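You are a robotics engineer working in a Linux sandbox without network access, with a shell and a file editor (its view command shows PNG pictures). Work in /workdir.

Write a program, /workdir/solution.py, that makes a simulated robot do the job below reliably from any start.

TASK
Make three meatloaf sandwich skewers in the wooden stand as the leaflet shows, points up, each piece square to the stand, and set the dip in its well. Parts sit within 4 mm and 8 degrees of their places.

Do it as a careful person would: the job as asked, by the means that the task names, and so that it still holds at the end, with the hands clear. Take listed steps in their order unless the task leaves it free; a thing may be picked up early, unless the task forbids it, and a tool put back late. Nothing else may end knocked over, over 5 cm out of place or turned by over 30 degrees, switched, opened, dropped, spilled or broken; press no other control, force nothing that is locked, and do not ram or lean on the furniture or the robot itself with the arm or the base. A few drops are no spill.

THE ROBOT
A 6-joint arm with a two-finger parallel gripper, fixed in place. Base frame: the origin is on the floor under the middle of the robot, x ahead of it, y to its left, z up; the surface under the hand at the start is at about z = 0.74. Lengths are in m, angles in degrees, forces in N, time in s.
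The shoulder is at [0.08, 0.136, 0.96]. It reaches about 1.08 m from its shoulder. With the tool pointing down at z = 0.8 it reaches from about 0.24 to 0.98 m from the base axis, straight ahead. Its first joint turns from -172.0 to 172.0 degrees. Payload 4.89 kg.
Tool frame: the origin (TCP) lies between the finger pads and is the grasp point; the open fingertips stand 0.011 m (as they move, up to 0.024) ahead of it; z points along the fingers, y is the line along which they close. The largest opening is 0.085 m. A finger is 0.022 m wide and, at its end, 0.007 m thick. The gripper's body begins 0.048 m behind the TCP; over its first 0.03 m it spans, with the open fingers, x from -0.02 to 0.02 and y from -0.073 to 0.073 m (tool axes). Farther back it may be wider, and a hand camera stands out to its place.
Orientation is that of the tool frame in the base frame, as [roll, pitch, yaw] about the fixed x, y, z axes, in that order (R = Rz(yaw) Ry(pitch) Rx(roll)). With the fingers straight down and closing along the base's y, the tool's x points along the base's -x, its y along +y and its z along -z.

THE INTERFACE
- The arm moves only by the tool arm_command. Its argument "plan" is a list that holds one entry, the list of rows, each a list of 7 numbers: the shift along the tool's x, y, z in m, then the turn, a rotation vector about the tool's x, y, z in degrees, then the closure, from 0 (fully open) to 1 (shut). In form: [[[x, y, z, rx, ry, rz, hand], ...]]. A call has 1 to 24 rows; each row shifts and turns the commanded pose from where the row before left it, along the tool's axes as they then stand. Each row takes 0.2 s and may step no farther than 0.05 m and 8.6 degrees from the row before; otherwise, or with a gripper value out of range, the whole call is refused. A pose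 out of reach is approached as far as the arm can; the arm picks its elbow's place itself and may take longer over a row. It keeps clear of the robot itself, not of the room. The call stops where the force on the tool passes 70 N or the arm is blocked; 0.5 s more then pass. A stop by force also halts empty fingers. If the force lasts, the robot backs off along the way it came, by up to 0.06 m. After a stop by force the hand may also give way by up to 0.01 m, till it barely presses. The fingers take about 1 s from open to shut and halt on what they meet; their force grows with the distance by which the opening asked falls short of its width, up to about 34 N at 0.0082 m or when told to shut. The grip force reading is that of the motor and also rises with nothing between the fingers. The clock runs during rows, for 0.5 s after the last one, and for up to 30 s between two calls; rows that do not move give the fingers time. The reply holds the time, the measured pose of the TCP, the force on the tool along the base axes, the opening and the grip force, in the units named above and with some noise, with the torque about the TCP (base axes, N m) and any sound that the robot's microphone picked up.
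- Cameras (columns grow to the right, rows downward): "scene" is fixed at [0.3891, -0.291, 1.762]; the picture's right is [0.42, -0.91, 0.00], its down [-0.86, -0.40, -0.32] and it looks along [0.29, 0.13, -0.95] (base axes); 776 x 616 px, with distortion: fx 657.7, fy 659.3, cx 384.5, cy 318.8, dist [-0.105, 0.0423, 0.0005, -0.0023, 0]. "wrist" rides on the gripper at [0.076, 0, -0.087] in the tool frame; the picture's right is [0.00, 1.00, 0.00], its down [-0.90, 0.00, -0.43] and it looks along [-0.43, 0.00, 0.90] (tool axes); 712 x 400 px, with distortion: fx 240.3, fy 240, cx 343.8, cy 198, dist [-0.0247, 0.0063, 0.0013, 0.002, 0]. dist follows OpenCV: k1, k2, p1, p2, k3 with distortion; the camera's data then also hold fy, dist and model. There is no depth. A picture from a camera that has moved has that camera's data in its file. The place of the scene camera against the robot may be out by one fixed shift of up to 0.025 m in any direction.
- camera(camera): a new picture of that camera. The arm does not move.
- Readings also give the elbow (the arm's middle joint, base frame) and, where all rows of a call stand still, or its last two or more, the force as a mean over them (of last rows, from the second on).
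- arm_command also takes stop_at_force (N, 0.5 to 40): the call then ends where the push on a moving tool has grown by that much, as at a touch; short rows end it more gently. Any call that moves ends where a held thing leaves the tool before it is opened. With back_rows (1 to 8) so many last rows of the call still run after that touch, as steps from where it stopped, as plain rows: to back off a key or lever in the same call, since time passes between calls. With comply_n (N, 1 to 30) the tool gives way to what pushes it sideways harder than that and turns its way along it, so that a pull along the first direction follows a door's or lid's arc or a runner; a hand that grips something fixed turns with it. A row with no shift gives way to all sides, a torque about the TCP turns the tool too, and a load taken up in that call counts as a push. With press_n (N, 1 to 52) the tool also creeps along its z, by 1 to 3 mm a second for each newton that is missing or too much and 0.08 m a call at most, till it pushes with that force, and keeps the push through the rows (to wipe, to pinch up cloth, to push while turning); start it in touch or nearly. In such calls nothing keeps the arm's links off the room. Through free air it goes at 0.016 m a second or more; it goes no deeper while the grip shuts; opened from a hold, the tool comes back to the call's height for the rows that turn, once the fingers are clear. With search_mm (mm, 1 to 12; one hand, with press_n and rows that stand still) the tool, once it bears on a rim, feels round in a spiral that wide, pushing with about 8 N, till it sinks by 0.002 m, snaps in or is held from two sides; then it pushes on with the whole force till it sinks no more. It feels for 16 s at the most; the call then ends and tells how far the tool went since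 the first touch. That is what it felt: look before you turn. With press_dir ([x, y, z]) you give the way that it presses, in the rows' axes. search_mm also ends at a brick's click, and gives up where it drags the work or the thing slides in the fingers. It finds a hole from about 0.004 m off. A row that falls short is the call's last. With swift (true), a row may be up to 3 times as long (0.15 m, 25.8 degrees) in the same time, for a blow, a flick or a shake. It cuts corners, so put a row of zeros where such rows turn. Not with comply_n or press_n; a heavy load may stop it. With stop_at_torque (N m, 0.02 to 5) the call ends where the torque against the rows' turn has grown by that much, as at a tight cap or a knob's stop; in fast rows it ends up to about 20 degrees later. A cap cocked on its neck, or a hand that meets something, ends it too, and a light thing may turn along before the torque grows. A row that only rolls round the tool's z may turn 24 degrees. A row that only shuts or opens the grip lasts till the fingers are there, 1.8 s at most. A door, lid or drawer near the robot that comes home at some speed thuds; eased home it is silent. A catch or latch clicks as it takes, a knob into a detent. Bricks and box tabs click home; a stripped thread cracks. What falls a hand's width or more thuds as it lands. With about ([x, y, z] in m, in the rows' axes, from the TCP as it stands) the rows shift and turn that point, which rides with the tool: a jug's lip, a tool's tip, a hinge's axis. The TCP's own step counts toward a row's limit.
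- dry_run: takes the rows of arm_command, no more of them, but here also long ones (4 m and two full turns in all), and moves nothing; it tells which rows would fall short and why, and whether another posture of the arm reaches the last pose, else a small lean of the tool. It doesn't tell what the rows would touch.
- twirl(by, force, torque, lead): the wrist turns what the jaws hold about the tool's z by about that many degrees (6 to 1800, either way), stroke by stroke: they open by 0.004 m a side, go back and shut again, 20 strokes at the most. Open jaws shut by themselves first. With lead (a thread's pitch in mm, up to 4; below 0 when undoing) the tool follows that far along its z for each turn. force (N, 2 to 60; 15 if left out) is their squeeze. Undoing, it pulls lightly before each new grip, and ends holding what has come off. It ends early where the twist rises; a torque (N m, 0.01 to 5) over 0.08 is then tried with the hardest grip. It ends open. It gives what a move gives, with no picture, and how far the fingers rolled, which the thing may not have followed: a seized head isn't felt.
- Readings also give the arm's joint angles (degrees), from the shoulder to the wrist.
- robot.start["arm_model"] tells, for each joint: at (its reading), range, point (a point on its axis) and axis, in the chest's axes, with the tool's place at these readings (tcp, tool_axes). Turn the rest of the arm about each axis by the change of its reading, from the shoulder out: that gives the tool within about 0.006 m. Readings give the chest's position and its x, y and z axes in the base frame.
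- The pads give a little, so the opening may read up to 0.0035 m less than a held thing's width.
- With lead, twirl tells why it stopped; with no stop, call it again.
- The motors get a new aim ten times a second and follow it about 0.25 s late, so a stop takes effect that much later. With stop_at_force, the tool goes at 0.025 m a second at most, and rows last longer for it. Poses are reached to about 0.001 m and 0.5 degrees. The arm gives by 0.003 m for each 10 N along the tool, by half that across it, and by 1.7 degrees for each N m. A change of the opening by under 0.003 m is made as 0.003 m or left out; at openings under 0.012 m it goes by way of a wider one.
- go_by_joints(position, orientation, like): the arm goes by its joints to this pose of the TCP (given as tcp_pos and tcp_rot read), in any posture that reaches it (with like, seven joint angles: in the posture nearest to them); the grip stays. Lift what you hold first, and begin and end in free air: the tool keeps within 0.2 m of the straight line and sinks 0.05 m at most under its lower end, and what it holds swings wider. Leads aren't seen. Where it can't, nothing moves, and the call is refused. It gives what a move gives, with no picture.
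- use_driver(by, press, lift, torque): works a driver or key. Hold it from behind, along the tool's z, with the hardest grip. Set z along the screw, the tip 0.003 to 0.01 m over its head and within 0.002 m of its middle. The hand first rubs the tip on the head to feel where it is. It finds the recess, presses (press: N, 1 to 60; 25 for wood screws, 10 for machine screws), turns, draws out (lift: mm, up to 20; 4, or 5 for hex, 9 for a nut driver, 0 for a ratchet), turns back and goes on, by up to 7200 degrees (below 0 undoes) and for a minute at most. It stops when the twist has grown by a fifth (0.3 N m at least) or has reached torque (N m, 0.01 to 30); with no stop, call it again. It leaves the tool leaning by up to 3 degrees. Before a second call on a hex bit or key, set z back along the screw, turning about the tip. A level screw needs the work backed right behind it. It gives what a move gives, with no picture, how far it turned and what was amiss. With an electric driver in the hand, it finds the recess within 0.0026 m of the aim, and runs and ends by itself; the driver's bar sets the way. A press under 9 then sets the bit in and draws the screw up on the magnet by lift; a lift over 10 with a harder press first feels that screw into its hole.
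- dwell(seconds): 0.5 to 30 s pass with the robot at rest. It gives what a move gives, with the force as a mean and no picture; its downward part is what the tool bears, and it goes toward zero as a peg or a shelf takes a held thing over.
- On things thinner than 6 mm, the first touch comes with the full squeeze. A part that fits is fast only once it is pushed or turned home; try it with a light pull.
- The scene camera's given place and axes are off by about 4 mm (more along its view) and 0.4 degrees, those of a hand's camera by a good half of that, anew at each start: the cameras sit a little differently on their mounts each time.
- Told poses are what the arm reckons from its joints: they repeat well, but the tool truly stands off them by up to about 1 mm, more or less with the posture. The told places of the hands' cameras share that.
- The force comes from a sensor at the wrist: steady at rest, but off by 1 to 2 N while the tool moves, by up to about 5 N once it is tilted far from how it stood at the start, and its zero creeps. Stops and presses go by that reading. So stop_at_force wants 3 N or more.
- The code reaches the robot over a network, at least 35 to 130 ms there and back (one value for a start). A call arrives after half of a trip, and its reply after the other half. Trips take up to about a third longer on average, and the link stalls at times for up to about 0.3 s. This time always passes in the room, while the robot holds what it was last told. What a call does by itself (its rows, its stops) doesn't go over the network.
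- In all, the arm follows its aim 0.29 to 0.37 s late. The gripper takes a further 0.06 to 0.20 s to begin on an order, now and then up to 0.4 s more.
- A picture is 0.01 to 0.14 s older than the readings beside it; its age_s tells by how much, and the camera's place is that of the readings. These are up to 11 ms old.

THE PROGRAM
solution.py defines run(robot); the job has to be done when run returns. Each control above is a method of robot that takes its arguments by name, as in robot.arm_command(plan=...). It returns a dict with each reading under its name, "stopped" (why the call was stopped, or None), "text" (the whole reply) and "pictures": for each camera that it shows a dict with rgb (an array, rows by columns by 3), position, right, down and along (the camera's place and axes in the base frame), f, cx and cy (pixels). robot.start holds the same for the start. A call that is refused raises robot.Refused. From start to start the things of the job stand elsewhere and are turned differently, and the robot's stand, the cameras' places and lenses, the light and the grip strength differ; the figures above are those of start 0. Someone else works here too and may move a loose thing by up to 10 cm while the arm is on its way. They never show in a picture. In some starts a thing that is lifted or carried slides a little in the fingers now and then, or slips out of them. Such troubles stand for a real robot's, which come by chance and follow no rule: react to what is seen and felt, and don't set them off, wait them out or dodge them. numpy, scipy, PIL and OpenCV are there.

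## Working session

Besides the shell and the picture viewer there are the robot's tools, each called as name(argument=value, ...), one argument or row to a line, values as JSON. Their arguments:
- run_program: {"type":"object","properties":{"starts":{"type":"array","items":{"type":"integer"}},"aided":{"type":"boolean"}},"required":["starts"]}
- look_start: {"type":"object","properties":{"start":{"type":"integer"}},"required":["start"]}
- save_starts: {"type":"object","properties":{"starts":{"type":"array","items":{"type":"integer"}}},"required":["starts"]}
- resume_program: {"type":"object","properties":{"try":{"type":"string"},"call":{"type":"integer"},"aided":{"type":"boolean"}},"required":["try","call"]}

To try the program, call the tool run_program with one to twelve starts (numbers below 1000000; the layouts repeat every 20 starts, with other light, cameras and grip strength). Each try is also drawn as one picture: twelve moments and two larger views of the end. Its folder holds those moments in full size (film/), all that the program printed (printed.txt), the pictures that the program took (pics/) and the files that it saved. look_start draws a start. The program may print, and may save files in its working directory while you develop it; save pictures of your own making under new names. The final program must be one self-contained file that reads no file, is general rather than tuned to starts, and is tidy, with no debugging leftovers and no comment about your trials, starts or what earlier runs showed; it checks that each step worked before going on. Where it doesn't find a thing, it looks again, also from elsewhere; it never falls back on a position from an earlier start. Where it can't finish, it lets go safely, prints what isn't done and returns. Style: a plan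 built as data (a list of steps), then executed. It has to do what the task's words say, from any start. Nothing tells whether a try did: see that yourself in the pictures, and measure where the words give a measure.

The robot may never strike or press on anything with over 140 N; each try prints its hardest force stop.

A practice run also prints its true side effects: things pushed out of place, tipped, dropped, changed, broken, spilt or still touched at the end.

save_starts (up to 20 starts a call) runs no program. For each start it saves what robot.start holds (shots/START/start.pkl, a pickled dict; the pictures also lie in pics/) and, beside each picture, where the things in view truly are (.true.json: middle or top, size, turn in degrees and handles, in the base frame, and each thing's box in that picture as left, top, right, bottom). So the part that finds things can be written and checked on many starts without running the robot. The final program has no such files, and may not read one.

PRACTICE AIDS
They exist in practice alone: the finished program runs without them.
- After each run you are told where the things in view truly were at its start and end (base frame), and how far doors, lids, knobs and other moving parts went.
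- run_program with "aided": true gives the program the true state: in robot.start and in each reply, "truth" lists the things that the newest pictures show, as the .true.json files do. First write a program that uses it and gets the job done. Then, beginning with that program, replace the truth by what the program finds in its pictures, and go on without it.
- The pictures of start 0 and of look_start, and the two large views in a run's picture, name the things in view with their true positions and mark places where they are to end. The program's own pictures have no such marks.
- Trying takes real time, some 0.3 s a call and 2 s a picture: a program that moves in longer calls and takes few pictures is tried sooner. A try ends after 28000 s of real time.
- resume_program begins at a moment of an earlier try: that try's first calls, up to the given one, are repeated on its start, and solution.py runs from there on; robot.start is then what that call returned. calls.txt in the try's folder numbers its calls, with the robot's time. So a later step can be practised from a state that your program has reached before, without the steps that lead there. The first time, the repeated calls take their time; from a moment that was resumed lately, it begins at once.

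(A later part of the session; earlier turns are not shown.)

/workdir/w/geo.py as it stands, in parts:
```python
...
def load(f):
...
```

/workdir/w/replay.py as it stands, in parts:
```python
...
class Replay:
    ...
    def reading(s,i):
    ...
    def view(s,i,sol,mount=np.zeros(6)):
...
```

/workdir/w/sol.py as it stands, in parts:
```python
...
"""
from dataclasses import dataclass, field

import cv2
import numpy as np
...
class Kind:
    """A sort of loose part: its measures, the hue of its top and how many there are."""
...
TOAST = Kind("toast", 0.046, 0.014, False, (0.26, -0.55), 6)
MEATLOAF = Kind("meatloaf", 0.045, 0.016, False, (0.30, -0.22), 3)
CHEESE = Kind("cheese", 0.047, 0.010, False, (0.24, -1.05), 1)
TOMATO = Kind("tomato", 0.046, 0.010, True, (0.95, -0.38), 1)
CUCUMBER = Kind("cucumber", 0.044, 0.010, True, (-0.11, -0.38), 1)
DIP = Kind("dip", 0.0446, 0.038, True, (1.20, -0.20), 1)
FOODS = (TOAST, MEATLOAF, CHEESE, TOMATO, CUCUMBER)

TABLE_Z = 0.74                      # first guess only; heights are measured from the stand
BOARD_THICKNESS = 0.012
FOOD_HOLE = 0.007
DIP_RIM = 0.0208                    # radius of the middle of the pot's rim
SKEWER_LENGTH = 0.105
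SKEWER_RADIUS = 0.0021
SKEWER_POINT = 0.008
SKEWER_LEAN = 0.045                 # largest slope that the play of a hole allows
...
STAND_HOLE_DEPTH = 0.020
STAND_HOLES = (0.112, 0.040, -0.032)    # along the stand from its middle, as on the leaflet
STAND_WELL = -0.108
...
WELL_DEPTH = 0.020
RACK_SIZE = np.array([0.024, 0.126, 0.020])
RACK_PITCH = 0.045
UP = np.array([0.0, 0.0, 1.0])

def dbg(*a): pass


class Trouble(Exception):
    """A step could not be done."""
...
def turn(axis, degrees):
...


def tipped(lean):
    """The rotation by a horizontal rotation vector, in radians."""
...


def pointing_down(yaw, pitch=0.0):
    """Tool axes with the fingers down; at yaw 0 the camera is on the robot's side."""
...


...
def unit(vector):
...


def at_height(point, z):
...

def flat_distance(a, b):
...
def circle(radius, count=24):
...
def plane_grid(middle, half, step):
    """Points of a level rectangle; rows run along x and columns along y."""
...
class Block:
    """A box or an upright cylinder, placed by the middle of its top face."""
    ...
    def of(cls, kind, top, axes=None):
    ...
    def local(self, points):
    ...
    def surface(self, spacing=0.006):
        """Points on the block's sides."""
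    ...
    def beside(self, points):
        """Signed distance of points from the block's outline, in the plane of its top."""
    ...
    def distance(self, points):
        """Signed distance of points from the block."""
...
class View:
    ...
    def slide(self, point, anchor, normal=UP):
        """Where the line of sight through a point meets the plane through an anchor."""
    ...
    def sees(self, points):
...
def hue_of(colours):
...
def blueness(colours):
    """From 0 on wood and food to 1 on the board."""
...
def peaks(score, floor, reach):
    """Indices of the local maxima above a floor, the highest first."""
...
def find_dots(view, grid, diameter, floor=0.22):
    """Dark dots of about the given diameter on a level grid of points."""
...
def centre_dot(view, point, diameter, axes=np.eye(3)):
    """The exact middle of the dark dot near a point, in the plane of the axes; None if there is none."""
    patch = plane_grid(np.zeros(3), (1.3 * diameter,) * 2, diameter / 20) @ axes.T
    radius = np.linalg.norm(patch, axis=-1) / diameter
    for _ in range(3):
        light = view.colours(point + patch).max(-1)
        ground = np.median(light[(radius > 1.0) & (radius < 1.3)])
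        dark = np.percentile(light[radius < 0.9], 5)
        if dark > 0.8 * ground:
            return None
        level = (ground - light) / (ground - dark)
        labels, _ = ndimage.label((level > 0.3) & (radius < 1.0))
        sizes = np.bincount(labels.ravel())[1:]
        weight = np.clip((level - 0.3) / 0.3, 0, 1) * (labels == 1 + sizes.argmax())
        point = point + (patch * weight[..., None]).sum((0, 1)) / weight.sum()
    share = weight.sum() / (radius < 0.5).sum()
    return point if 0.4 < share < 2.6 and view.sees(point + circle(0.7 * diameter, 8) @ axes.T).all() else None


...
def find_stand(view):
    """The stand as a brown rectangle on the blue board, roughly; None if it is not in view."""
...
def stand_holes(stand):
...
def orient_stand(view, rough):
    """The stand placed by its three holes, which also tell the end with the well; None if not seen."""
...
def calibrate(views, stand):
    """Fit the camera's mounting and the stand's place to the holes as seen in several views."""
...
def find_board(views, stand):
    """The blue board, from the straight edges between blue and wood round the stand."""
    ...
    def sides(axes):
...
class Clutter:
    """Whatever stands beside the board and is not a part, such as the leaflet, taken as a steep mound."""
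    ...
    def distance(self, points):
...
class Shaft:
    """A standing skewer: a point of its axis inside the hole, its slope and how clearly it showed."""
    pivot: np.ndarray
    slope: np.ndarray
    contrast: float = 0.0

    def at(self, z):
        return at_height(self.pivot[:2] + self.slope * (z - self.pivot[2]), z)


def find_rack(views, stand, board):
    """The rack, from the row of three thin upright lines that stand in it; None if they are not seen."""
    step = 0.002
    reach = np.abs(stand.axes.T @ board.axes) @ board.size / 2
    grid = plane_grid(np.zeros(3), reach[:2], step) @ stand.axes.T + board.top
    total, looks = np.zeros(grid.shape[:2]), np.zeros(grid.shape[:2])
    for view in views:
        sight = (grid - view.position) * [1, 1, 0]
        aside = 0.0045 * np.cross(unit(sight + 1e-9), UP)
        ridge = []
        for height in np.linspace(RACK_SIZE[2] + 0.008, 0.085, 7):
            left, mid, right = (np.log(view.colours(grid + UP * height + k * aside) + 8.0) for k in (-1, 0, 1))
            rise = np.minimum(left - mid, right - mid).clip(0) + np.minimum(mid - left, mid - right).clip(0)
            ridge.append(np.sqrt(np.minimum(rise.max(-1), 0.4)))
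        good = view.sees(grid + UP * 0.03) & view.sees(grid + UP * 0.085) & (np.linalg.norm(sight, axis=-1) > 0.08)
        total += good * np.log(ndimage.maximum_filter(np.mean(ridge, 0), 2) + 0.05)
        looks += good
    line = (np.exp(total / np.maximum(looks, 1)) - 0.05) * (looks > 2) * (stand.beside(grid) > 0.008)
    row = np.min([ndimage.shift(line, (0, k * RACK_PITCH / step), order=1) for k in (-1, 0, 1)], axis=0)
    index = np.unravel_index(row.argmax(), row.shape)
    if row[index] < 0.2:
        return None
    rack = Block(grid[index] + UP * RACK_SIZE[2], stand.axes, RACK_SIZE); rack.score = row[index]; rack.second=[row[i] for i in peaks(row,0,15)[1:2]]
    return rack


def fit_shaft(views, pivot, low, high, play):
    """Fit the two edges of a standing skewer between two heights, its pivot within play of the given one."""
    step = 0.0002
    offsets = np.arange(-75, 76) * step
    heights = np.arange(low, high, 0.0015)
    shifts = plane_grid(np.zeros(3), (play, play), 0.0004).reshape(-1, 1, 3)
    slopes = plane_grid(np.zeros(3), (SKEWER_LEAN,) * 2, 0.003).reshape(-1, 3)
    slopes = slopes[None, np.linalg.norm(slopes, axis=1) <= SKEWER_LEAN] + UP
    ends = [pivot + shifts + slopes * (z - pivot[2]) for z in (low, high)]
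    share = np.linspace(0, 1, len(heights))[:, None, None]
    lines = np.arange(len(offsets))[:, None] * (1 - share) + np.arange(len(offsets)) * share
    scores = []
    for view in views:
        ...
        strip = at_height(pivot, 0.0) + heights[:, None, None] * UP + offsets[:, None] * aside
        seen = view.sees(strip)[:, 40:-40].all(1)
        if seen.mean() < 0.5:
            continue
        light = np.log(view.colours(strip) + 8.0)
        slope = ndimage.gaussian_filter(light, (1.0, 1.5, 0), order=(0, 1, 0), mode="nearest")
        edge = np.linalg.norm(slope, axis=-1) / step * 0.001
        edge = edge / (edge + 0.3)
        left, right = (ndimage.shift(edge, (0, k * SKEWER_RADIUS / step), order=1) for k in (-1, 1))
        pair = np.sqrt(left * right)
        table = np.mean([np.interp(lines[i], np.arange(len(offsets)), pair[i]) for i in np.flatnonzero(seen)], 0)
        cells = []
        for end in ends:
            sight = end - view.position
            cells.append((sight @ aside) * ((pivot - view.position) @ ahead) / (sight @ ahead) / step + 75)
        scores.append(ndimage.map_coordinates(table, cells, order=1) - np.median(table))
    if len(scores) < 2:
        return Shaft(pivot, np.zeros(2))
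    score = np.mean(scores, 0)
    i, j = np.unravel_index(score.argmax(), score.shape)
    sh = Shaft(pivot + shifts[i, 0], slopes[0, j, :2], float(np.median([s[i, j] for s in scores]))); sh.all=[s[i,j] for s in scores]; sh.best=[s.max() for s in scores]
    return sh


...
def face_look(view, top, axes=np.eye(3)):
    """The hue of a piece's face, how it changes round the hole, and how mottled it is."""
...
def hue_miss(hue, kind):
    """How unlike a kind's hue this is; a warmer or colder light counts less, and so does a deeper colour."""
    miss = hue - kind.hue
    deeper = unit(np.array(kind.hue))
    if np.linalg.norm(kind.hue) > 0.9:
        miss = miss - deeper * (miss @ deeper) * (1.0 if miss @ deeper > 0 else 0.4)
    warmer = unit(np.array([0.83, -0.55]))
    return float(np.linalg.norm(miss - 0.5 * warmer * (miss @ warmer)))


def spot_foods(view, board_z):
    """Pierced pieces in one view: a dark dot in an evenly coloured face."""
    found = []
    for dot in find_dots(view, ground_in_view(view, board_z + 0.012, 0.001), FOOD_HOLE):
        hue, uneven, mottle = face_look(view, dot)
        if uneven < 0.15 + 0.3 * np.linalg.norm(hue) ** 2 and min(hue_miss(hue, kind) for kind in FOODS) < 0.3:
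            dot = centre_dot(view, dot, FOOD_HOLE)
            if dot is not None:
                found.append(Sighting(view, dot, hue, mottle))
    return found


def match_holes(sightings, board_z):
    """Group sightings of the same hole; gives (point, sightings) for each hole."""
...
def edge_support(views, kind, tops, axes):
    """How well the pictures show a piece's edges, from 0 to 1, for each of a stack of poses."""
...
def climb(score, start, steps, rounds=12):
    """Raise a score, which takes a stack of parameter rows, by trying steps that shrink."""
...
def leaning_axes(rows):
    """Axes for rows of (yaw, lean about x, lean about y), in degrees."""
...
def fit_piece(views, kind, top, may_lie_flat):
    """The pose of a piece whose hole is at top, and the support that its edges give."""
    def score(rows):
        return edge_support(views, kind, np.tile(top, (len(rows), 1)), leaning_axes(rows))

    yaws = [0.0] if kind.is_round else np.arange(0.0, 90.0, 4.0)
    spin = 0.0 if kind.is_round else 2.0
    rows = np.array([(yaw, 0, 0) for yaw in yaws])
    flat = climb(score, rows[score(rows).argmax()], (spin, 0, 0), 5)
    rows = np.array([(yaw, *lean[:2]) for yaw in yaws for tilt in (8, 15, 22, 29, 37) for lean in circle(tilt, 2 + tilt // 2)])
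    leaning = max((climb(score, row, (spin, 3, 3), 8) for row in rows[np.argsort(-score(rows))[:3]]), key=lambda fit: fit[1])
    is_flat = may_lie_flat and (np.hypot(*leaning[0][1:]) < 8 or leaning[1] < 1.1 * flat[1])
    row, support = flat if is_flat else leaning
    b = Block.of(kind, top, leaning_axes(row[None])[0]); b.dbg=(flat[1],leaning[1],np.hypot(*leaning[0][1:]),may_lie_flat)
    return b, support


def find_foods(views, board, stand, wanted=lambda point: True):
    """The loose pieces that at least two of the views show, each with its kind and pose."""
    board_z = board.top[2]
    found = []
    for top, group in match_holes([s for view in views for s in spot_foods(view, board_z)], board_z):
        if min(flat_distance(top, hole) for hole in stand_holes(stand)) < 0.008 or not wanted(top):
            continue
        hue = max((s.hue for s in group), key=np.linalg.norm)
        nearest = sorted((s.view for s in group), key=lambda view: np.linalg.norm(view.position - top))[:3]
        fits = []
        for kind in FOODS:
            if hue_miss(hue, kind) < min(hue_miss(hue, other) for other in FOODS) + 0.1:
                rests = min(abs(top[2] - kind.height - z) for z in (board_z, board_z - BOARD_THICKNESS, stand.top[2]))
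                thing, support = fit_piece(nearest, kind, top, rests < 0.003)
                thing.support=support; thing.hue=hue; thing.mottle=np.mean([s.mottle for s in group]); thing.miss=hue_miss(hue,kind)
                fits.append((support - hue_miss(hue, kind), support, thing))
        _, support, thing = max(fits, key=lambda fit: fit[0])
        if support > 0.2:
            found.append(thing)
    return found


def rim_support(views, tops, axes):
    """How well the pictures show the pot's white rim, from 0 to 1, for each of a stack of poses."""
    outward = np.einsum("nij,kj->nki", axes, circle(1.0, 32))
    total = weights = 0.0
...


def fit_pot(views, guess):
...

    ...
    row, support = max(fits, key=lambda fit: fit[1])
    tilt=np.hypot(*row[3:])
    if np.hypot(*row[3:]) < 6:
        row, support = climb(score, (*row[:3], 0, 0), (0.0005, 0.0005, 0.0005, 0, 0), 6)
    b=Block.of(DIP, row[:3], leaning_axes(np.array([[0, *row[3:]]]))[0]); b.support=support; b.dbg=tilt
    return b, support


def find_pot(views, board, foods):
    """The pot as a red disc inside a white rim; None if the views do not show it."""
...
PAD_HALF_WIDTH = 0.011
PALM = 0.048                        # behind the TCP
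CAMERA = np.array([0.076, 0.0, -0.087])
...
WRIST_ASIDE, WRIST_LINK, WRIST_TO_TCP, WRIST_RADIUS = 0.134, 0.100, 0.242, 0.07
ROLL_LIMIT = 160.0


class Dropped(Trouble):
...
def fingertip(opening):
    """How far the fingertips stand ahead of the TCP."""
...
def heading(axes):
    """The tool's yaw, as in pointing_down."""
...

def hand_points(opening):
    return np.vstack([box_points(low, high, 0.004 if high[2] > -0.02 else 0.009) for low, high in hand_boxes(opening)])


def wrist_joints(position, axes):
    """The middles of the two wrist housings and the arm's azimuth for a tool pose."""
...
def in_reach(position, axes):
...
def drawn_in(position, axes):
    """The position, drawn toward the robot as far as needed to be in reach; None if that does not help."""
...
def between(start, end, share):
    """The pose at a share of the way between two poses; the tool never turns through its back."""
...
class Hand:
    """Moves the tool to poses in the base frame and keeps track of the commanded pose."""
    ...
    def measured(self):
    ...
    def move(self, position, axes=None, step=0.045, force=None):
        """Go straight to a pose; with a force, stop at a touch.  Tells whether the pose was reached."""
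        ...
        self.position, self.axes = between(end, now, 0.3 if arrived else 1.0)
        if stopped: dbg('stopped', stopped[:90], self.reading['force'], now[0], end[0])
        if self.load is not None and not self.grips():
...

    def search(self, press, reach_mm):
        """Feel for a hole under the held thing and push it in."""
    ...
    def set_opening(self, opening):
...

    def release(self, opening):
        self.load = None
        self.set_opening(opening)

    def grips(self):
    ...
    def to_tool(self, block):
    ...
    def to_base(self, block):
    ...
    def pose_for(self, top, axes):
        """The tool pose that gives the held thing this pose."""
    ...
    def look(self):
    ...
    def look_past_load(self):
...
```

```bash
cd /workdir && python3 - <<'EOF'
import re
p='src/d_things.py'; s=open(p).read()
s=s.replace('''    """How unlike a kind's hue this is; a warmer or colder light counts less, and so does a deeper colour."""
    miss = hue - kind.hue
    deeper = unit(np.array(kind.hue))
    if np.linalg.norm(kind.hue) > 0.9:
        miss = miss - deeper * (miss @ deeper) * (1.0 if miss @ deeper > 0 else 0.4)
    warmer = unit(np.array([0.83, -0.55]))
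    return float(np.linalg.norm(miss - 0.5 * warmer * (miss @ warmer)))
''','''    """How unlike a kind's hue this is; with the strong colours, glare or shade counts less."""
    miss = hue - kind.hue
    deeper = unit(np.array(kind.hue))
    if np.linalg.norm(kind.hue) > 0.9:
        miss = miss - deeper * (miss @ deeper) * (1.0 if miss @ deeper > 0 else 0.4)
    return float(np.linalg.norm(miss))


def looks_like(hue, kind):
    return hue_miss(hue, kind) < 0.36 * np.linalg.norm(kind.hue)


def colour_cast(views, board):
    """The tint of light and camera, read off the board."""
    grid = plane_grid(np.zeros(3), board.size[:2] / 2, 0.01) @ board.axes.T + board.top
    colours = np.vstack([view.colours(grid)[view.sees(grid)] for view in views])
    return np.median(hue_of(colours[blueness(colours) > 0.9]), 0) - BOARD_HUE
''')
s=s.replace('''        if uneven < 0.15 + 0.3 * np.linalg.norm(hue) ** 2 and min(hue_miss(hue, kind) for kind in FOODS) < 0.3:
''','''        if uneven < 0.15 + 0.3 * np.linalg.norm(hue) ** 2 and min(hue_miss(hue, kind) for kind in FOODS) < 0.35:
''')
a=s.index('def find_foods('); b=s.index('def rim_support(')
s=s[:a]+'''def find_foods(views, board, stand, cast, wanted):
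    """The loose pieces that at least two of the views show, each with its kind and pose."""
    board_z = board.top[2]
    found = []
    for top, group in match_holes([s for view in views for s in spot_foods(view, board_z)], board_z):
        if not wanted(top) or np.median([s.mottle for s in group]) > 0.1:
            continue
        hue = max((s.hue - cast for s in group), key=np.linalg.norm)
        nearest = sorted((s.view for s in group), key=lambda view: np.linalg.norm(view.position - top))[:3]
        best, piece = 0.2, None
        for kind in FOODS:
            if looks_like(hue, kind):
                rests = min(abs(top[2] - kind.height - z) for z in (board_z, board_z - BOARD_THICKNESS, stand.top[2]))
                thing, support = fit_piece(nearest, kind, top, rests < 0.003)
                thing.support=support; thing.hue=hue; thing.mottle=np.mean([s.mottle for s in group]); thing.miss=hue_miss(hue,kind) #DBG
                if support - hue_miss(hue, kind) > best:
                    best, piece = support - hue_miss(hue, kind), thing
        if piece is not None:
            found.append(piece)
    return found


'''+s[b:]
s=s.replace('''    b = Block.of(kind, top, leaning_axes(row[None])[0]); b.dbg=(flat[1],leaning[1],np.hypot(*leaning[0][1:]),may_lie_flat)
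    return b, support
''','''    return Block.of(kind, top, leaning_axes(row[None])[0]), support
''')
s=s.replace('''    tilt=np.hypot(*row[3:])
''','')
s=s.replace('''    b=Block.of(DIP, row[:3], leaning_axes(np.array([[0, *row[3:]]]))[0]); b.support=support; b.dbg=tilt
    return b, support
''','''    return Block.of(DIP, row[:3], leaning_axes(np.array([[0, *row[3:]]]))[0]), support
''')
s+='''

def support_of(views, kind, tops, axes):
    return rim_support(views, tops, axes) if kind is DIP else edge_support(views, kind, tops, axes)


def find_hole(view, piece, reach):
    """A piece's hole within reach of where it should be, on the plane of its top; None if there is none."""
    dots = find_dots(view, plane_grid(piece.top, (reach + 0.012,) * 2, 0.0005), FOOD_HOLE)
    dot = centre_dot(view, view.slide(dots[0], piece.top, piece.axes[:, 2]), FOOD_HOLE, piece.axes) if dots else None
    return dot if dot is not None and np.linalg.norm(dot - piece.top) < reach else None


def lies_as_known(view, thing):
    """Whether a view shows a thing where it is thought to be."""
    shifts = np.vstack([np.zeros(3), circle(0.001, 6), circle(0.002, 12)])
    tops = thing.top + shifts @ thing.axes.T
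    support = support_of([view], thing.kind, tops, np.tile(thing.axes, (len(tops), 1, 1))).max()
    hole = thing.kind is DIP or find_hole(view, thing, 0.003) is not None
    dbg('lies_as_known', round(support, 2), hole)
    return support > 0.35 and hole


def fit_held(view, thing, closing):
    """The pose of a held thing that may have slid or swung between the pads; None if it does not show."""
    top = thing.top if thing.kind is DIP else find_hole(view, thing, 0.02)
    if top is None:
        return None
    sight = unit(top - view.position)
    ways = np.array([sight, np.cross(sight, closing)])

    def poses(rows):
        swing = Rotation.from_rotvec(rows[:, 2:] * closing, degrees=True).as_matrix()
        return top + rows[:, :2] @ ways, swing @ thing.axes

    def score(rows):
        tops, axes = poses(rows)
        change = np.linalg.norm(tops - thing.top, axis=1) / 0.02 + np.abs(rows[:, 2]) / 30
        return support_of([view], thing.kind, tops, axes) - 0.1 * np.minimum(change, 0.6)

    free = thing.kind is DIP
    rows = np.array([(along, across, swing) for along in np.arange(-0.012, 0.0121, 0.0015)
                     for across in (np.arange(-0.012, 0.0121, 0.0015) if free else [0.0]) for swing in range(-24, 25, 4)])
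    row, support = climb(score, rows[score(rows).argmax()], (0.0008, 0.0008 * free, 2.0))
    dbg('fit_held', row * [1000, 1000, 1], round(support, 2))
    tops, axes = poses(row[None])
    return Block.of(thing.kind, tops[0], axes[0]) if support > 0.3 else None


def fit_stacked(views, kind, top, cast):
    """The pose of a level piece on a skewer, with its top near a point; None if there is no such piece."""
    def score(rows):
        return edge_support(views, kind, rows[:, :3], leaning_axes(np.column_stack([rows[:, 3], np.zeros((len(rows), 2))])))

    yaws = [0.0] if kind.is_round else np.arange(-45.0, 45.0, 3.0)
    rows = np.array([(*point, yaw) for point in plane_grid(top, (0.0036, 0.0036), 0.0012).reshape(-1, 3) for yaw in yaws])
    row, support = climb(score, rows[score(rows).argmax()], (0.0006, 0.0006, 0.0006, 0.0 if kind.is_round else 1.5))
    hue = max((face_look(view, row[:3])[0] - cast for view in views), key=np.linalg.norm)
    dbg('fit_stacked', kind.name, (row[:3] - top) * 1000, row[3], round(support, 2), hue, round(hue_miss(hue, kind), 2))
    return Block.of(kind, row[:3], turn("z", row[3])) if support > 0.3 and looks_like(hue, kind) else None
'''
open(p,'w').write(s)

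p='src/a_head.py'; s=open(p).read()
s=s.replace('''BOARD_THICKNESS = 0.012
''','''BOARD_THICKNESS = 0.012
BOARD_HUE = np.array([-0.13, 0.06])
''')
s=s.replace('''FOODS = (TOAST''','''SKEWER = Kind("skewer", 0.0042, 0.105, True, (0.0, 0.0), 3)
FOODS = (TOAST''')
s=s.replace('''SKEWER_LENGTH = 0.105
SKEWER_RADIUS = 0.0021
''','')
s=s.replace('''def dbg(*a): pass


''','''def dbg(*a): pass #DBG


''')
open(p,'w').write(s)
for p in ('src/c_stand.py','src/f_job.py'):
    s=open(p).read()
    s=s.replace('SKEWER_LENGTH','SKEWER.height').replace('k * SKEWER_RADIUS / step','k * SKEWER.width / 2 / step')
    s=s.replace('''    rack = Block(grid[index] + UP * RACK_SIZE[2], stand.axes, RACK_SIZE); rack.score = row[index]; rack.second=[row[i] for i in peaks(row,0,15)[1:2]]
    return rack
''','''    dbg('rack score', row[index], [row[i] for i in peaks(row,0,15)[1:2]])
    return Block(grid[index] + UP * RACK_SIZE[2], stand.axes, RACK_SIZE)
''')
    s=s.replace('''    sh = Shaft(pivot + shifts[i, 0], slopes[0, j, :2], float(np.median([s[i, j] for s in scores]))); sh.all=[s[i,j] for s in scores]; sh.best=[s.max() for s in scores]
    return sh
''','''    dbg('shaft', shifts[i, 0, :2] * 1000, np.degrees(slopes[0, j, :2]), np.array([s[i,j] for s in scores]), np.array([s.max() for s in scores]))
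    contrast = np.median([one[i, j] for one in scores])
    return Shaft(pivot + shifts[i, 0], slopes[0, j, :2]) if contrast > 0.12 else None
''')
    s=s.replace('''        return Shaft(pivot, np.zeros(2))
''','''        return None
''')
    s=s.replace('''    """A standing skewer: a point of its axis inside the hole, its slope and how clearly it showed."""
    pivot: np.ndarray
    slope: np.ndarray
    contrast: float = 0.0
''','''    """A standing skewer: a point of its axis inside the hole, and its slope."""
    pivot: np.ndarray
    slope: np.ndarray
''')
    s=s.replace('''its pivot within play of the given one."""''','''its pivot within play of the given one.

    None if the views show no skewer there.
    """''')
    open(p,'w').write(s)
EOF
cat > src/f_job.py <<'EOF'
# --------------------------------------------------------------------------- the work

LOOKOUTS = ((0.54, -0.12, 1.12), (0.54, 0.20, 1.12), (0.50, -0.42, 1.12), (0.36, -0.10, 1.15), (0.68, -0.10, 1.12))
LOOK_HEIGHT = 0.130                 # of the TCP over the stand: a held piece clears the skewers
SURVEY_HEIGHT = 0.280
SURVEYS = (                         # TCP places from the middle of the stand; later sets fill the gaps
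    [(-0.06, y) for y in (0.33, 0.11, -0.11, -0.33)] + [(0.10, y) for y in (-0.33, -0.11, 0.11, 0.33)],
    [(0.02, y) for y in (0.44, 0.22, 0.0, -0.22, -0.44)] + [(-0.16, y) for y in (-0.44, -0.22, 0.0, 0.22, 0.44)],
    [(0.18, y) for y in (0.55, 0.36, 0.18, 0.0, -0.18, -0.36, -0.55)] + [(-0.10, y) for y in (-0.55, 0.55)])
CALIBRATION_POSES = (               # x, y, z from the middle hole; yaw, pitch
    (0.00, 0.00, 0.125, 0, 0), (0.01, 0.00, 0.075, 0, 0), (0.00, 0.00, 0.125, 0, -25), (0.04, 0.00, 0.125, 0, 25),
    (0.01, 0.06, 0.125, 45, 0), (0.02, 0.06, 0.125, 90, 0), (0.01, -0.06, 0.125, -45, 0), (0.02, -0.06, 0.125, -90, 0))
ROUND_SKEWER = ((-0.06, -0.085), (-0.065, 0.0), (-0.06, 0.085))    # camera places that show its lean
SQUEEZE = 0.0027                    # short of a piece's width: a firm hold that leaves no dent
TOUCH = 3.5
CREEP = 0.0012                      # row length where a touch would dent something
SKEWER_GRIP = 0.032                 # below its point
SKEWER_OPENING = 0.018


@dataclass
class Grasp:
    position: np.ndarray
    axes: np.ndarray
    opening: float
    merit: float


class Cell:
    """What is known of the table, and the actions that the plan is made of."""

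    def __init__(self, robot):
        self.hand = Hand(robot)
        self.stand = self.board = self.rack = self.clutter = self.cast = None
        self.things = []                                # the loose ones
        self.racked = [1, 0, -1]                        # slots of the rack that hold a skewer
        self.shafts = {}                                # skewers in the stand, by place
        self.stacks = [[] for _ in STAND_HOLES]

    # ---- room to move

    def stack_top(self, place):
        return stand_holes(self.stand)[place] + UP * sum(kind.height for kind in self.stacks[place])

    @property
    def point_z(self):
        return self.stand.top[2] - STAND_HOLE_DEPTH + SKEWER.height

    def obstacles(self):
        rod = np.array([0.008, 0.008, SKEWER.height])
        blocks = [self.stand, self.rack, *self.things]
        blocks += [Block(self.rack.point(y=slot * RACK_PITCH, z=SKEWER.height - RACK_SIZE[2]), np.eye(3), rod, True)
                   for slot in self.racked]
        for place in self.shafts:
            top = self.stack_top(place)
            blocks.append(Block(at_height(top, self.point_z), np.eye(3), rod, True))
            blocks.append(Block(top, self.stand.axes, np.array([0.05, 0.05, top[2] - self.stand.top[2]])))
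        return blocks

    def room(self, points, position, axes, blocks):
        """The least gap between the blocks and points that ride with the tool, or the wrist."""
        points = position + points @ axes.T
        joints, _ = wrist_joints(position, axes)
        gaps = [self.clutter.distance(points).min() + 0.002, self.clutter.distance(joints).min() - WRIST_RADIUS]
        for block in blocks:
            reach = np.linalg.norm(block.size) / 2
            if flat_distance(block.middle, position) < reach + 0.25:
                near = points[points[:, 2] < block.top[2] + reach * np.sin(np.radians(block.tilt)) + 0.02]
                gaps += [block.distance(near).min(initial=1.0), block.distance(joints).min() - WRIST_RADIUS]
        return min(gaps)

    def ground_gap(self, points, position, axes):
        points = position + points @ axes.T
        return min(self.board.distance(points).min(), points[:, 2].min() - self.clutter.table_z)

    def travel(self, position, axes):
        """Go to a pose by way of the lowest level at which hand and load are clear of everything."""
        hand = self.hand
        points = hand.outline()
        blocks = self.obstacles()
        floor = self.board.top[2] + DIP.height + 0.006
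        count = 2 + int(flat_distance(hand.position, position) / 0.012 + abs(heading(axes) - heading(hand.axes)) / 10)
        poses = [between((hand.position, hand.axes), (position, axes), share) for share in np.linspace(0, 1, count)]
        level = max(hand.position[2], position[2], *(floor - (points @ pose[1][2]).min() for pose in poses))
        for spot, tool_axes in poses:
            while level < self.point_z + 0.12 and self.room(points, at_height(spot, level), tool_axes, blocks) < 0.01:
                level += 0.01
        if level > hand.position[2] + 0.001:
            hand.move(drawn_in(at_height(hand.position, level), hand.axes))
        if level > position[2] + 0.001:
            hand.move(drawn_in(at_height(position, level), axes), axes)
        hand.move(position, axes)

    # ---- looking

    def view_from(self, spot, target):
        """A picture of a target with the camera as near to a spot as the arm allows and the hand not in the way."""
        best = None
        for yaw in self.stand.yaw + np.arange(-120, 121, 30):
            axes = pointing_down(yaw)
            position = drawn_in(spot - axes @ CAMERA, axes)
            if position is not None:
                camera = position + axes @ CAMERA
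                sight = axes.T @ (target - camera)
                ahead = np.degrees(np.arctan2(-sight[0], sight[2]))
                cramped = max(0, 0.015 - self.room(self.hand.outline(), position, axes, []))
                cost = flat_distance(camera, spot) + 0.01 * max(0, ahead - 24, -4 - ahead) + 0.0004 * abs(yaw) + 20 * cramped
                if best is None or cost < best[0]:
                    best = cost, position, axes
        self.travel(*best[1:])
        return self.hand.look_past_load()

    def views_of(self, target, offsets):
        """Pictures of a target from camera places given as offsets in the stand's axes."""
        height = self.stand.top[2] + LOOK_HEIGHT - CAMERA[2]
        spots = [at_height(target + self.stand.axes[:, :2] @ offset, height) for offset in offsets]
        if flat_distance(spots[-1], self.hand.position) < flat_distance(spots[0], self.hand.position):
            spots.reverse()
        return [self.view_from(spot, target) for spot in spots]

    def take_stock(self, views, covered=lambda point: True):
        """Replace what is known of the loose things, where the views cover them, by what they show."""
        def wanted(point):
            return covered(point) and all(flat_distance(point, self.stack_top(place)) > 0.008 for place in self.shafts)

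        found = find_foods(views, self.board, self.stand, self.cast, wanted)
        kept = [thing for thing in self.things if not covered(thing.top)]
        toppings = [Block.of(stack[-1], self.stack_top(place)) for place, stack in enumerate(self.stacks) if stack]
        pot = find_pot(views, self.board, toppings + found + [thing for thing in kept if thing.kind is not DIP])
        if pot is not None and covered(pot.top):
            found.append(pot)
            kept = [thing for thing in kept if thing.kind is not DIP]
        self.things = kept + found

    def inspect(self, target):
        """Look closely at what lies round a point."""
        views = self.views_of(target, ((-0.07, -0.09), (-0.07, 0.09)))
        if np.linalg.norm(views[0].position - views[1].position) < 0.1:
            views += self.views_of(target, ((-0.16, 0.0),))

        def covered(point):
            showing = [view for view in views if view.sees(point + circle(0.016, 8)).all()
                       and flat_distance(view.position, point) < 1.05 * (view.position[2] - point[2])]
            return len(showing) > 1

        self.take_stock(views, covered)

    def survey_views(self, places):
        hand, axes = self.hand, pointing_down(self.stand.yaw)
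        height = self.stand.top[2] + SURVEY_HEIGHT
        hand.move(drawn_in(at_height(hand.position, height), hand.axes))
        views = []
        for x, y in places:
            hand.move(drawn_in(self.stand.point(x, y, SURVEY_HEIGHT), axes), axes)
            views.append(hand.look_past_load())
        return views

    def missing(self):
        """The kinds of which fewer are known than there should be."""
        known = [thing.kind for thing in self.things] + [kind for stack in self.stacks for kind in stack]
        return [kind for kind in (*FOODS, DIP) if known.count(kind) < kind.count]

    def look_everywhere(self, views=()):
        """Go over the table, from ever more places, until every part is accounted for."""
        views = list(views)
        for places in SURVEYS[1 if views else 0:]:
            views += self.survey_views(places)
            self.take_stock(views)
            dbg('look_everywhere', len(self.things), [kind.name for kind in self.missing()])
            if not self.missing():
                return

    # ---- taking and leaving things

    def grasp_at(self, thing, axes, pitch, shift, blocks):
        """The best grasp of a thing with these tool axes, shifted sideways from its middle; None if there is none."""
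        normal, width = thing.axes[:, 2], thing.kind.width
        corner = np.array([PAD_HALF_WIDTH * np.sign(normal @ axes[:, 0]) * -1, 0.0, fingertip(width)])
        anchor = corner * [min(1.0, abs(pitch) / 40), 0, 1]
        sunk = -normal @ (axes @ (corner - anchor)) if pitch else 0.0
        aside = shift * np.cross(axes[:, 1], normal)
        full = min(0.014, 0.68 * thing.kind.height + 0.0005)
        for overlap in np.arange(full, 0.0045, -0.001):
            position = thing.top - normal * (overlap - sunk) + aside - axes @ anchor
            if not in_reach(position, axes) or not in_reach(position + normal * HOVER, axes):
                return None
            if min(self.ground_gap(hand_points(width + more), position, axes) for more in (0, 0.012)) > 0.0018:
                break
        else:
            return None
        best = None
        for gap in (0.006, 0.004, 0.0025):
            points = hand_points(width + 2 * gap)
            room = min(self.room(points, position + normal * back, axes, blocks) for back in (0, HOVER / 2))
            merit = min(gap, room) - 0.6 * (full - overlap) - 0.0001 * abs(pitch) - 0.2 * abs(shift) - 4e-6 * abs(heading(axes))
            if room > 0.0005 and (best is None or merit > best.merit):
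                best = Grasp(position, axes, width + 2 * gap, merit)
            if room > gap:
                break
        return best

    def best_grasp(self, thing):
        """The grasp that leaves the fingers most room; square on and centred where that is possible."""
        blocks = [block for block in self.obstacles() if block is not thing]
        best = None
        for pitch in (0, -12, 12, -20, 20, -28, 28, -36, 36):
            for shift in (0.0,) if thing.is_round else (0.0, -0.004, 0.004, -0.008, 0.008):
                if best is None or best.merit < 0.005 - 0.0001 * abs(pitch) - 0.2 * abs(shift):
                    for spin in range(0, 360, 15 if thing.is_round else 90):
                        grasp = self.grasp_at(thing, thing.axes @ pointing_down(spin, pitch), pitch, shift, blocks)
                        if grasp is not None and (best is None or grasp.merit > best.merit):
                            best = grasp
        return best

    def choose(self, kind):
        """The loose thing of this kind that is easiest to take, as seen from close by just now."""
        def easiest(things):
            grasps = [(self.best_grasp(thing), thing) for thing in things if thing.kind is kind]
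            return max((pair for pair in grasps if pair[0]), key=lambda pair: pair[0].merit, default=(None, None))

        for _ in range(3):
            _, thing = easiest(self.things)
            if thing is not None:
                self.inspect(thing.top)
                grasp, thing = easiest(other for other in self.things if flat_distance(other.top, thing.top) < 0.03)
            if thing is not None:
                return thing, grasp
            dbg('not where it was', kind.name)
            self.look_everywhere()
        raise Trouble(f"no {kind.name} can be seen or reached")

    def take(self, thing, grasp):
        hand, kind, normal = self.hand, thing.kind, thing.axes[:, 2]
        dbg('take', kind.name, thing.top, 'yaw %.1f tilt %.1f' % (thing.yaw, thing.tilt), 'heading %.1f' % heading(grasp.axes), 'lean %.1f' % np.degrees(np.arccos(min(1, -grasp.axes[:, 2] @ normal))), 'open %.1f merit %.1f' % (grasp.opening * 1000, grasp.merit * 1000))
        hand.set_opening(grasp.opening)
        hover = grasp.position + normal * HOVER
        self.travel(hover, grasp.axes)
        if not lies_as_known(hand.look(), thing):
            raise Trouble(f"the {kind.name} is not where it was")
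        if not (hand.move(grasp.position + normal * 0.016, step=0.005, force=TOUCH)
                and hand.move(grasp.position, step=CREEP, force=TOUCH)):
            hand.move(hover)
            raise Trouble(f"a finger met something beside the {kind.name}")
        hand.set_opening(kind.width - SQUEEZE)
        dbg('grip', hand.reading['width'], hand.reading['finger_force'], hand.reading['force'])
        if not hand.grips() or hand.reading["width"] > kind.width + 0.002:
            hand.set_opening(grasp.opening)
            hand.move(hover)
            raise Trouble(f"the fingers did not close on the {kind.name}")
        self.things = [other for other in self.things if other is not thing]
        hand.hold(thing)
        hand.move(hover, step=0.012)
        hand.check_load()

    def lay_down(self):
        """Set the held thing flat on the nearest free part of the board."""
        hand, blocks = self.hand, self.obstacles()
        kind, points = hand.load.kind, hand.outline()
        spots = plane_grid(self.board.top + UP * kind.height, (0.4, 0.4), 0.01).reshape(-1, 3)
        free = np.min([-self.board.beside(spots) + 0.015, *(block.beside(spots) for block in blocks)], axis=0)
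        cost = np.linalg.norm(spots - hand.position, axis=1) + 15 * np.maximum(0, 0.06 - free)
        yaws = sorted(range(-120, 121, 30), key=lambda yaw: abs(yaw - heading(hand.axes)))
        for spot in spots[np.argsort(cost)[:400]]:
            for yaw in yaws:
                position, axes = hand.pose_for(spot, turn("z", yaw))
                if (in_reach(position + UP * 0.08, axes) and in_reach(spot + UP * 0.1, pointing_down(yaw))
                        and self.room(points, position, axes, blocks) > 0.008):
                    return self.lay_at(spot, turn("z", yaw))
        raise Trouble(f"there is no room to put the {kind.name} down")

    def lay_at(self, spot, axes):
        hand = self.hand
        kind = hand.load.kind
        dbg('lay_at', kind.name, spot)
        self.travel(*hand.pose_for(spot + UP * HOVER, axes))
        hand.check_load()
        if hand.move(*hand.pose_for(spot + UP * 0.006, axes), step=0.005, force=TOUCH):
            hand.move(*hand.pose_for(spot + UP * 0.0003, axes), step=CREEP, force=TOUCH)
        laid = hand.to_base(hand.load)
        if laid.top[2] > spot[2] + 0.005:
            hand.move(hand.position + UP * HOVER)
            self.inspect(spot)
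            raise Trouble(f"something lies where the {kind.name} was to be put down")
        hand.release(kind.width + 0.008)
        self.things.append(laid)
        hand.move(hand.position + UP * HOVER, step=0.012)
        return laid

    def fetch(self, kind):
        """Take a thing of this kind so that it sits level between the fingers, if need be by laying it flat first."""
        for _ in range(4):
            if self.hand.load is None:
                self.take(*self.choose(kind))
            if self.hand.holds_well():
                return
            self.lay_down()
        raise Trouble(f"the {kind.name} does not sit well in the hand")

    def roomiest(self, top, yaws, blocks):
        """Of the given turns for the held thing at a place, the one that leaves the hand most room."""
        def merit(axes):
            pose = self.hand.pose_for(top, axes)
            room = self.room(hand_points(self.hand.opening + 0.012), *pose, blocks)
            return min(room, 0.015) - 1e-5 * abs(heading(pose[1]) - heading(self.hand.axes)) - (not in_reach(*pose))

        return max((self.stand.axes @ turn("z", yaw) for yaw in yaws), key=merit)

    def sink(self, mouth, depth, axes, press):
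        """Lower the held thing into a hole, feeling for it if it lands on the rim."""
        hand, height = self.hand, self.hand.load.size[2]

        def to_depth(wanted, step):
            return hand.move(*hand.pose_for(mouth + UP * (height - wanted), axes), step=step, force=TOUCH)

        def sunk():
            return mouth[2] + height - hand.to_base(hand.load).top[2]

        if not (to_depth(-0.003, 0.005) and to_depth(0.004, CREEP) and to_depth(depth - 0.0005, 0.002)):
            if -0.004 < sunk() < depth - 0.004:
                hand.search(press, 3.0)
        dbg('sunk', sunk(), hand.to_base(hand.load).top - mouth, hand.reading['force'])
        if sunk() < depth - 0.006:
            hand.move(hand.position + UP * (sunk() + 0.012), step=0.006)
            raise Trouble(f"the {hand.load.kind.name} did not go into its hole")

    # ---- step: find the stand and calibrate the camera on it

    def locate_stand(self):
        hand = self.hand
        hand.move(at_height(hand.position, max(hand.position[2], LOOKOUTS[0][2] - 0.04)))
        for lookout in LOOKOUTS:
            hand.move(lookout, pointing_down(0))
            rough = find_stand(hand.look())
            if rough is not None:
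                hand.move(rough.point(z=LOOK_HEIGHT + 0.02), pointing_down(rough.yaw))
                stand = orient_stand(hand.look(), rough)
                if stand is not None:
                    break
                hand.move(at_height(hand.position, lookout[2]))
        else:
            raise Trouble("the stand is not to be seen")
        views = []
        for x, y, z, yaw, pitch in CALIBRATION_POSES:
            pose = stand_holes(stand)[1] + rough.axes @ [x, y, z], pointing_down(rough.yaw + yaw, pitch)
            if in_reach(*pose):
                hand.move(*pose)
                views.append(hand.look())
        result = calibrate(views, stand)
        if result is None:
            raise Trouble("the holes of the stand do not show clearly")
        hand.mount, self.stand = result
        dbg('stand', self.stand.top, self.stand.yaw, hand.mount[:3] * 1000, np.degrees(hand.mount[3:]))

    # ---- step: map the board

    def map_board(self):
        views = []
        for places in SURVEYS:
            views += self.survey_views(places)
            self.board = find_board(views, self.stand)
            self.rack = self.board and find_rack(views, self.stand, self.board)
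            if self.rack is not None:
                break
        else:
            raise Trouble("the board with the rack of skewers is not to be seen")
        self.cast = colour_cast(views, self.board)
        self.take_stock(views)
        dbg('stock', len(self.things), [kind.name for kind in self.missing()], self.cast, self.stand.local(self.rack.top))
        if self.missing():
            self.look_everywhere(views)
        self.clutter = Clutter(views, self.board, self.things)

    # ---- step: stand a skewer in the stand

    def take_skewer(self):
        hand = self.hand
        if not self.racked:
            raise Trouble("no skewer is left in the rack")
        pivot = self.rack.point(y=self.racked[0] * RACK_PITCH, z=-RACK_SIZE[2] / 2)
        point_z = self.board.top[2] + SKEWER.height
        views = self.views_of(pivot + UP * 0.05, ROUND_SKEWER)
        shaft = fit_shaft(views, pivot, self.rack.top[2] + 0.006, point_z - SKEWER_POINT, 0.004)
        if shaft is None:
            self.racked.append(self.racked.pop(0))
            raise Trouble("the skewer is not to be seen in the rack")
        axes = pointing_down(self.rack.yaw)
        slope = axes[:2, 0] * (shaft.slope @ axes[:2, 0])      # the jaws take out the rest of the lean
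        upright = Shaft(shaft.pivot, slope)
        grip = upright.at(point_z - SKEWER_GRIP)
        hand.set_opening(SKEWER_OPENING)
        self.travel(grip + UP * (SKEWER_GRIP + 0.04), axes)
        if not hand.move(grip, step=0.005, force=TOUCH):
            hand.move(hand.position + UP * 0.06)
            raise Trouble("a finger met the skewer's point")
        hand.set_opening(0.0)
        dbg('grip', hand.reading['width'], hand.reading['finger_force'], hand.reading['force'])
        if abs(hand.reading["width"] - SKEWER.width) > 0.002:
            hand.set_opening(SKEWER_OPENING)
            hand.move(grip + UP * 0.06)
            raise Trouble("the fingers did not close on the skewer")
        self.racked.pop(0)
        hand.hold(Block.of(SKEWER, upright.at(point_z), tipped((-slope[1], slope[0]))))
        hand.look() #DBG
        hand.move(grip + UP * (RACK_SIZE[2] + 0.02), step=0.008)
        hand.look() #DBG

    def measure_skewer(self, place, views=None):
        top = self.stack_top(place)
        views = views or self.views_of(at_height(top, self.point_z - 0.03), ROUND_SKEWER)
        pivot = stand_holes(self.stand)[place] - UP * STAND_HOLE_DEPTH / 2
        shaft = fit_shaft(views, pivot, top[2] + 0.005, self.point_z - SKEWER_POINT, 0.0008)
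        if shaft is None:
            raise Trouble("no skewer is to be seen standing in the hole")
        self.shafts[place] = shaft

    def plant_skewer(self, place):
        hand, hole = self.hand, stand_holes(self.stand)[place]
        if hand.load is None:
            self.take_skewer()
        self.travel(*hand.pose_for(hole + UP * (SKEWER.height + 0.018), self.stand.axes))
        hand.look() #DBG
        self.sink(hole, STAND_HOLE_DEPTH, self.stand.axes, 8.0)
        hand.release(SKEWER_OPENING)
        self.shafts[place] = Shaft(hole, np.zeros(2))
        hand.move(at_height(hand.position, self.point_z + 0.04), step=0.015)
        self.measure_skewer(place)

    # ---- step: thread a piece

    def pierce(self, place, axes):
        """Bring the held piece over a skewer's point and down until the point is through."""
        hand, height = self.hand, self.hand.load.size[2]
        point = self.shafts[place].at(self.point_z)
        self.travel(*hand.pose_for(point + UP * (height + 0.016), axes))
        hand.check_load()
        if not hand.holds_well():
            raise Trouble("the piece has slid in the fingers")
        hand.move(*hand.pose_for(point + UP * (height + 0.003), axes), step=0.006)
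        if not (hand.move(*hand.pose_for(point + UP * (height - 0.006), axes), step=CREEP, force=TOUCH)
                and hand.move(*hand.pose_for(point - UP * 0.004, axes), step=0.002, force=TOUCH)):
            hand.move(hand.position + UP * (height + 0.015), step=0.004)
            self.measure_skewer(place)
            raise Trouble("the piece met the skewer's point")
        held = hand.to_base(hand.load)
        dbg('through', support_of([hand.look()], held.kind, held.top[None], held.axes[None]), hand.reading['force'])

    def thread(self, place, kind):
        hand = self.hand
        self.fetch(kind)
        top = self.stack_top(place) + UP * kind.height
        others = [block for block in self.obstacles() if flat_distance(block.top, top) > 0.01 and block is not self.stand]
        axes = self.roomiest(top + UP * 0.01, (90, -90), others)
        self.pierce(place, axes)
        position, tool_axes = hand.pose_for(top + UP * 0.0008, axes)
        position[2] = max(position[2], self.point_z - PALM + 0.002)
        if hand.move(position + UP * 0.004, tool_axes, step=0.004, force=TOUCH):
            hand.move(position, step=CREEP, force=TOUCH)
        dbg('release', (hand.to_base(hand.load).top - top) * 1000, hand.reading['force'])
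        hand.release(kind.width + 0.008)
        self.stacks[place].append(kind)
        hand.move(at_height(hand.position, self.point_z + 0.035), step=0.02)
        views = self.views_of(top + UP * 0.01, ROUND_SKEWER)
        piece = fit_stacked(views, kind, top, self.cast)
        self.measure_skewer(place, views)

    # ---- step: set the dip in its well

    def set_dip(self):
        hand, well = self.hand, self.stand.point(y=STAND_WELL)
        self.fetch(DIP)
        seated = well + UP * (DIP.height - WELL_DEPTH)
        axes = self.roomiest(seated, (90, -90), [block for block in self.obstacles() if block is not self.stand])
        self.travel(*hand.pose_for(well + UP * (DIP.height + 0.018), axes))
        hand.check_load()
        self.sink(well, WELL_DEPTH, axes, 5.0)
        hand.release(DIP.width + 0.010)
        hand.move(hand.position + UP * HOVER, step=0.012)
        self.things.append(Block.of(DIP, seated))
        self.inspect(seated)
        dbg('pot', [(thing.top - seated, thing.tilt) for thing in self.things if thing.kind is DIP])

    def withdraw(self):
        self.travel(self.stand.point(x=-0.10, z=SURVEY_HEIGHT), pointing_down(self.stand.yaw))


EOF
cat > src/g_plan.py <<'EOF'
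# --------------------------------------------------------------------------- the plan

@dataclass
class Step:
    aim: str
    action: object
    arguments: tuple = ()


LAYERS = ((TOAST,) * 3, (MEATLOAF,) * 3, (TOMATO, CHEESE, CUCUMBER), (TOAST,) * 3)     # from the end without the well
PLAN = [
    Step("find the stand", Cell.locate_stand),
    Step("find the rack and the parts", Cell.map_board),
    *(Step(f"stand a skewer in hole {place + 1}", Cell.plant_skewer, (place,)) for place in range(3)),
    *(Step(f"thread {kind.name} on skewer {place + 1} as layer {level + 1}", Cell.thread, (place, kind))
      for level, layer in enumerate(LAYERS) for place, kind in enumerate(layer)),
    Step("set the dip in its well", Cell.set_dip),
    Step("take the hand away", Cell.withdraw),
]
ATTEMPTS = 3


def carry_out(cell, step):
    for _ in range(ATTEMPTS):
        try:
            dbg('STEP', step.aim, cell.hand.reading['clock'])
            step.action(cell, *step.arguments)
            return True
        except Trouble as trouble:
            print(f"{step.aim}: {trouble}")
    return False


def run(robot):
    cell = Cell(robot)
    for index, step in enumerate(PLAN):
        if not carry_out(cell, step):
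            print("Not done:", "; ".join(later.aim for later in PLAN[index:]))
            return
    print("The three skewers and the dip are in the stand.")
EOF
python3 - <<'EOF'
p='/workdir/src/e_hand.py'; s=open(p).read()
s=s.replace('''ROLL_LIMIT = 160.0
''','''ROLL_LIMIT = 160.0
HOVER = 0.032                       # over a thing, before taking it and after leaving it
''')
s=s.replace('''def hand_points(opening):
''','''@lru_cache(maxsize=None)
def hand_points(opening):
''')
s=s.replace('''    def release(self, opening):
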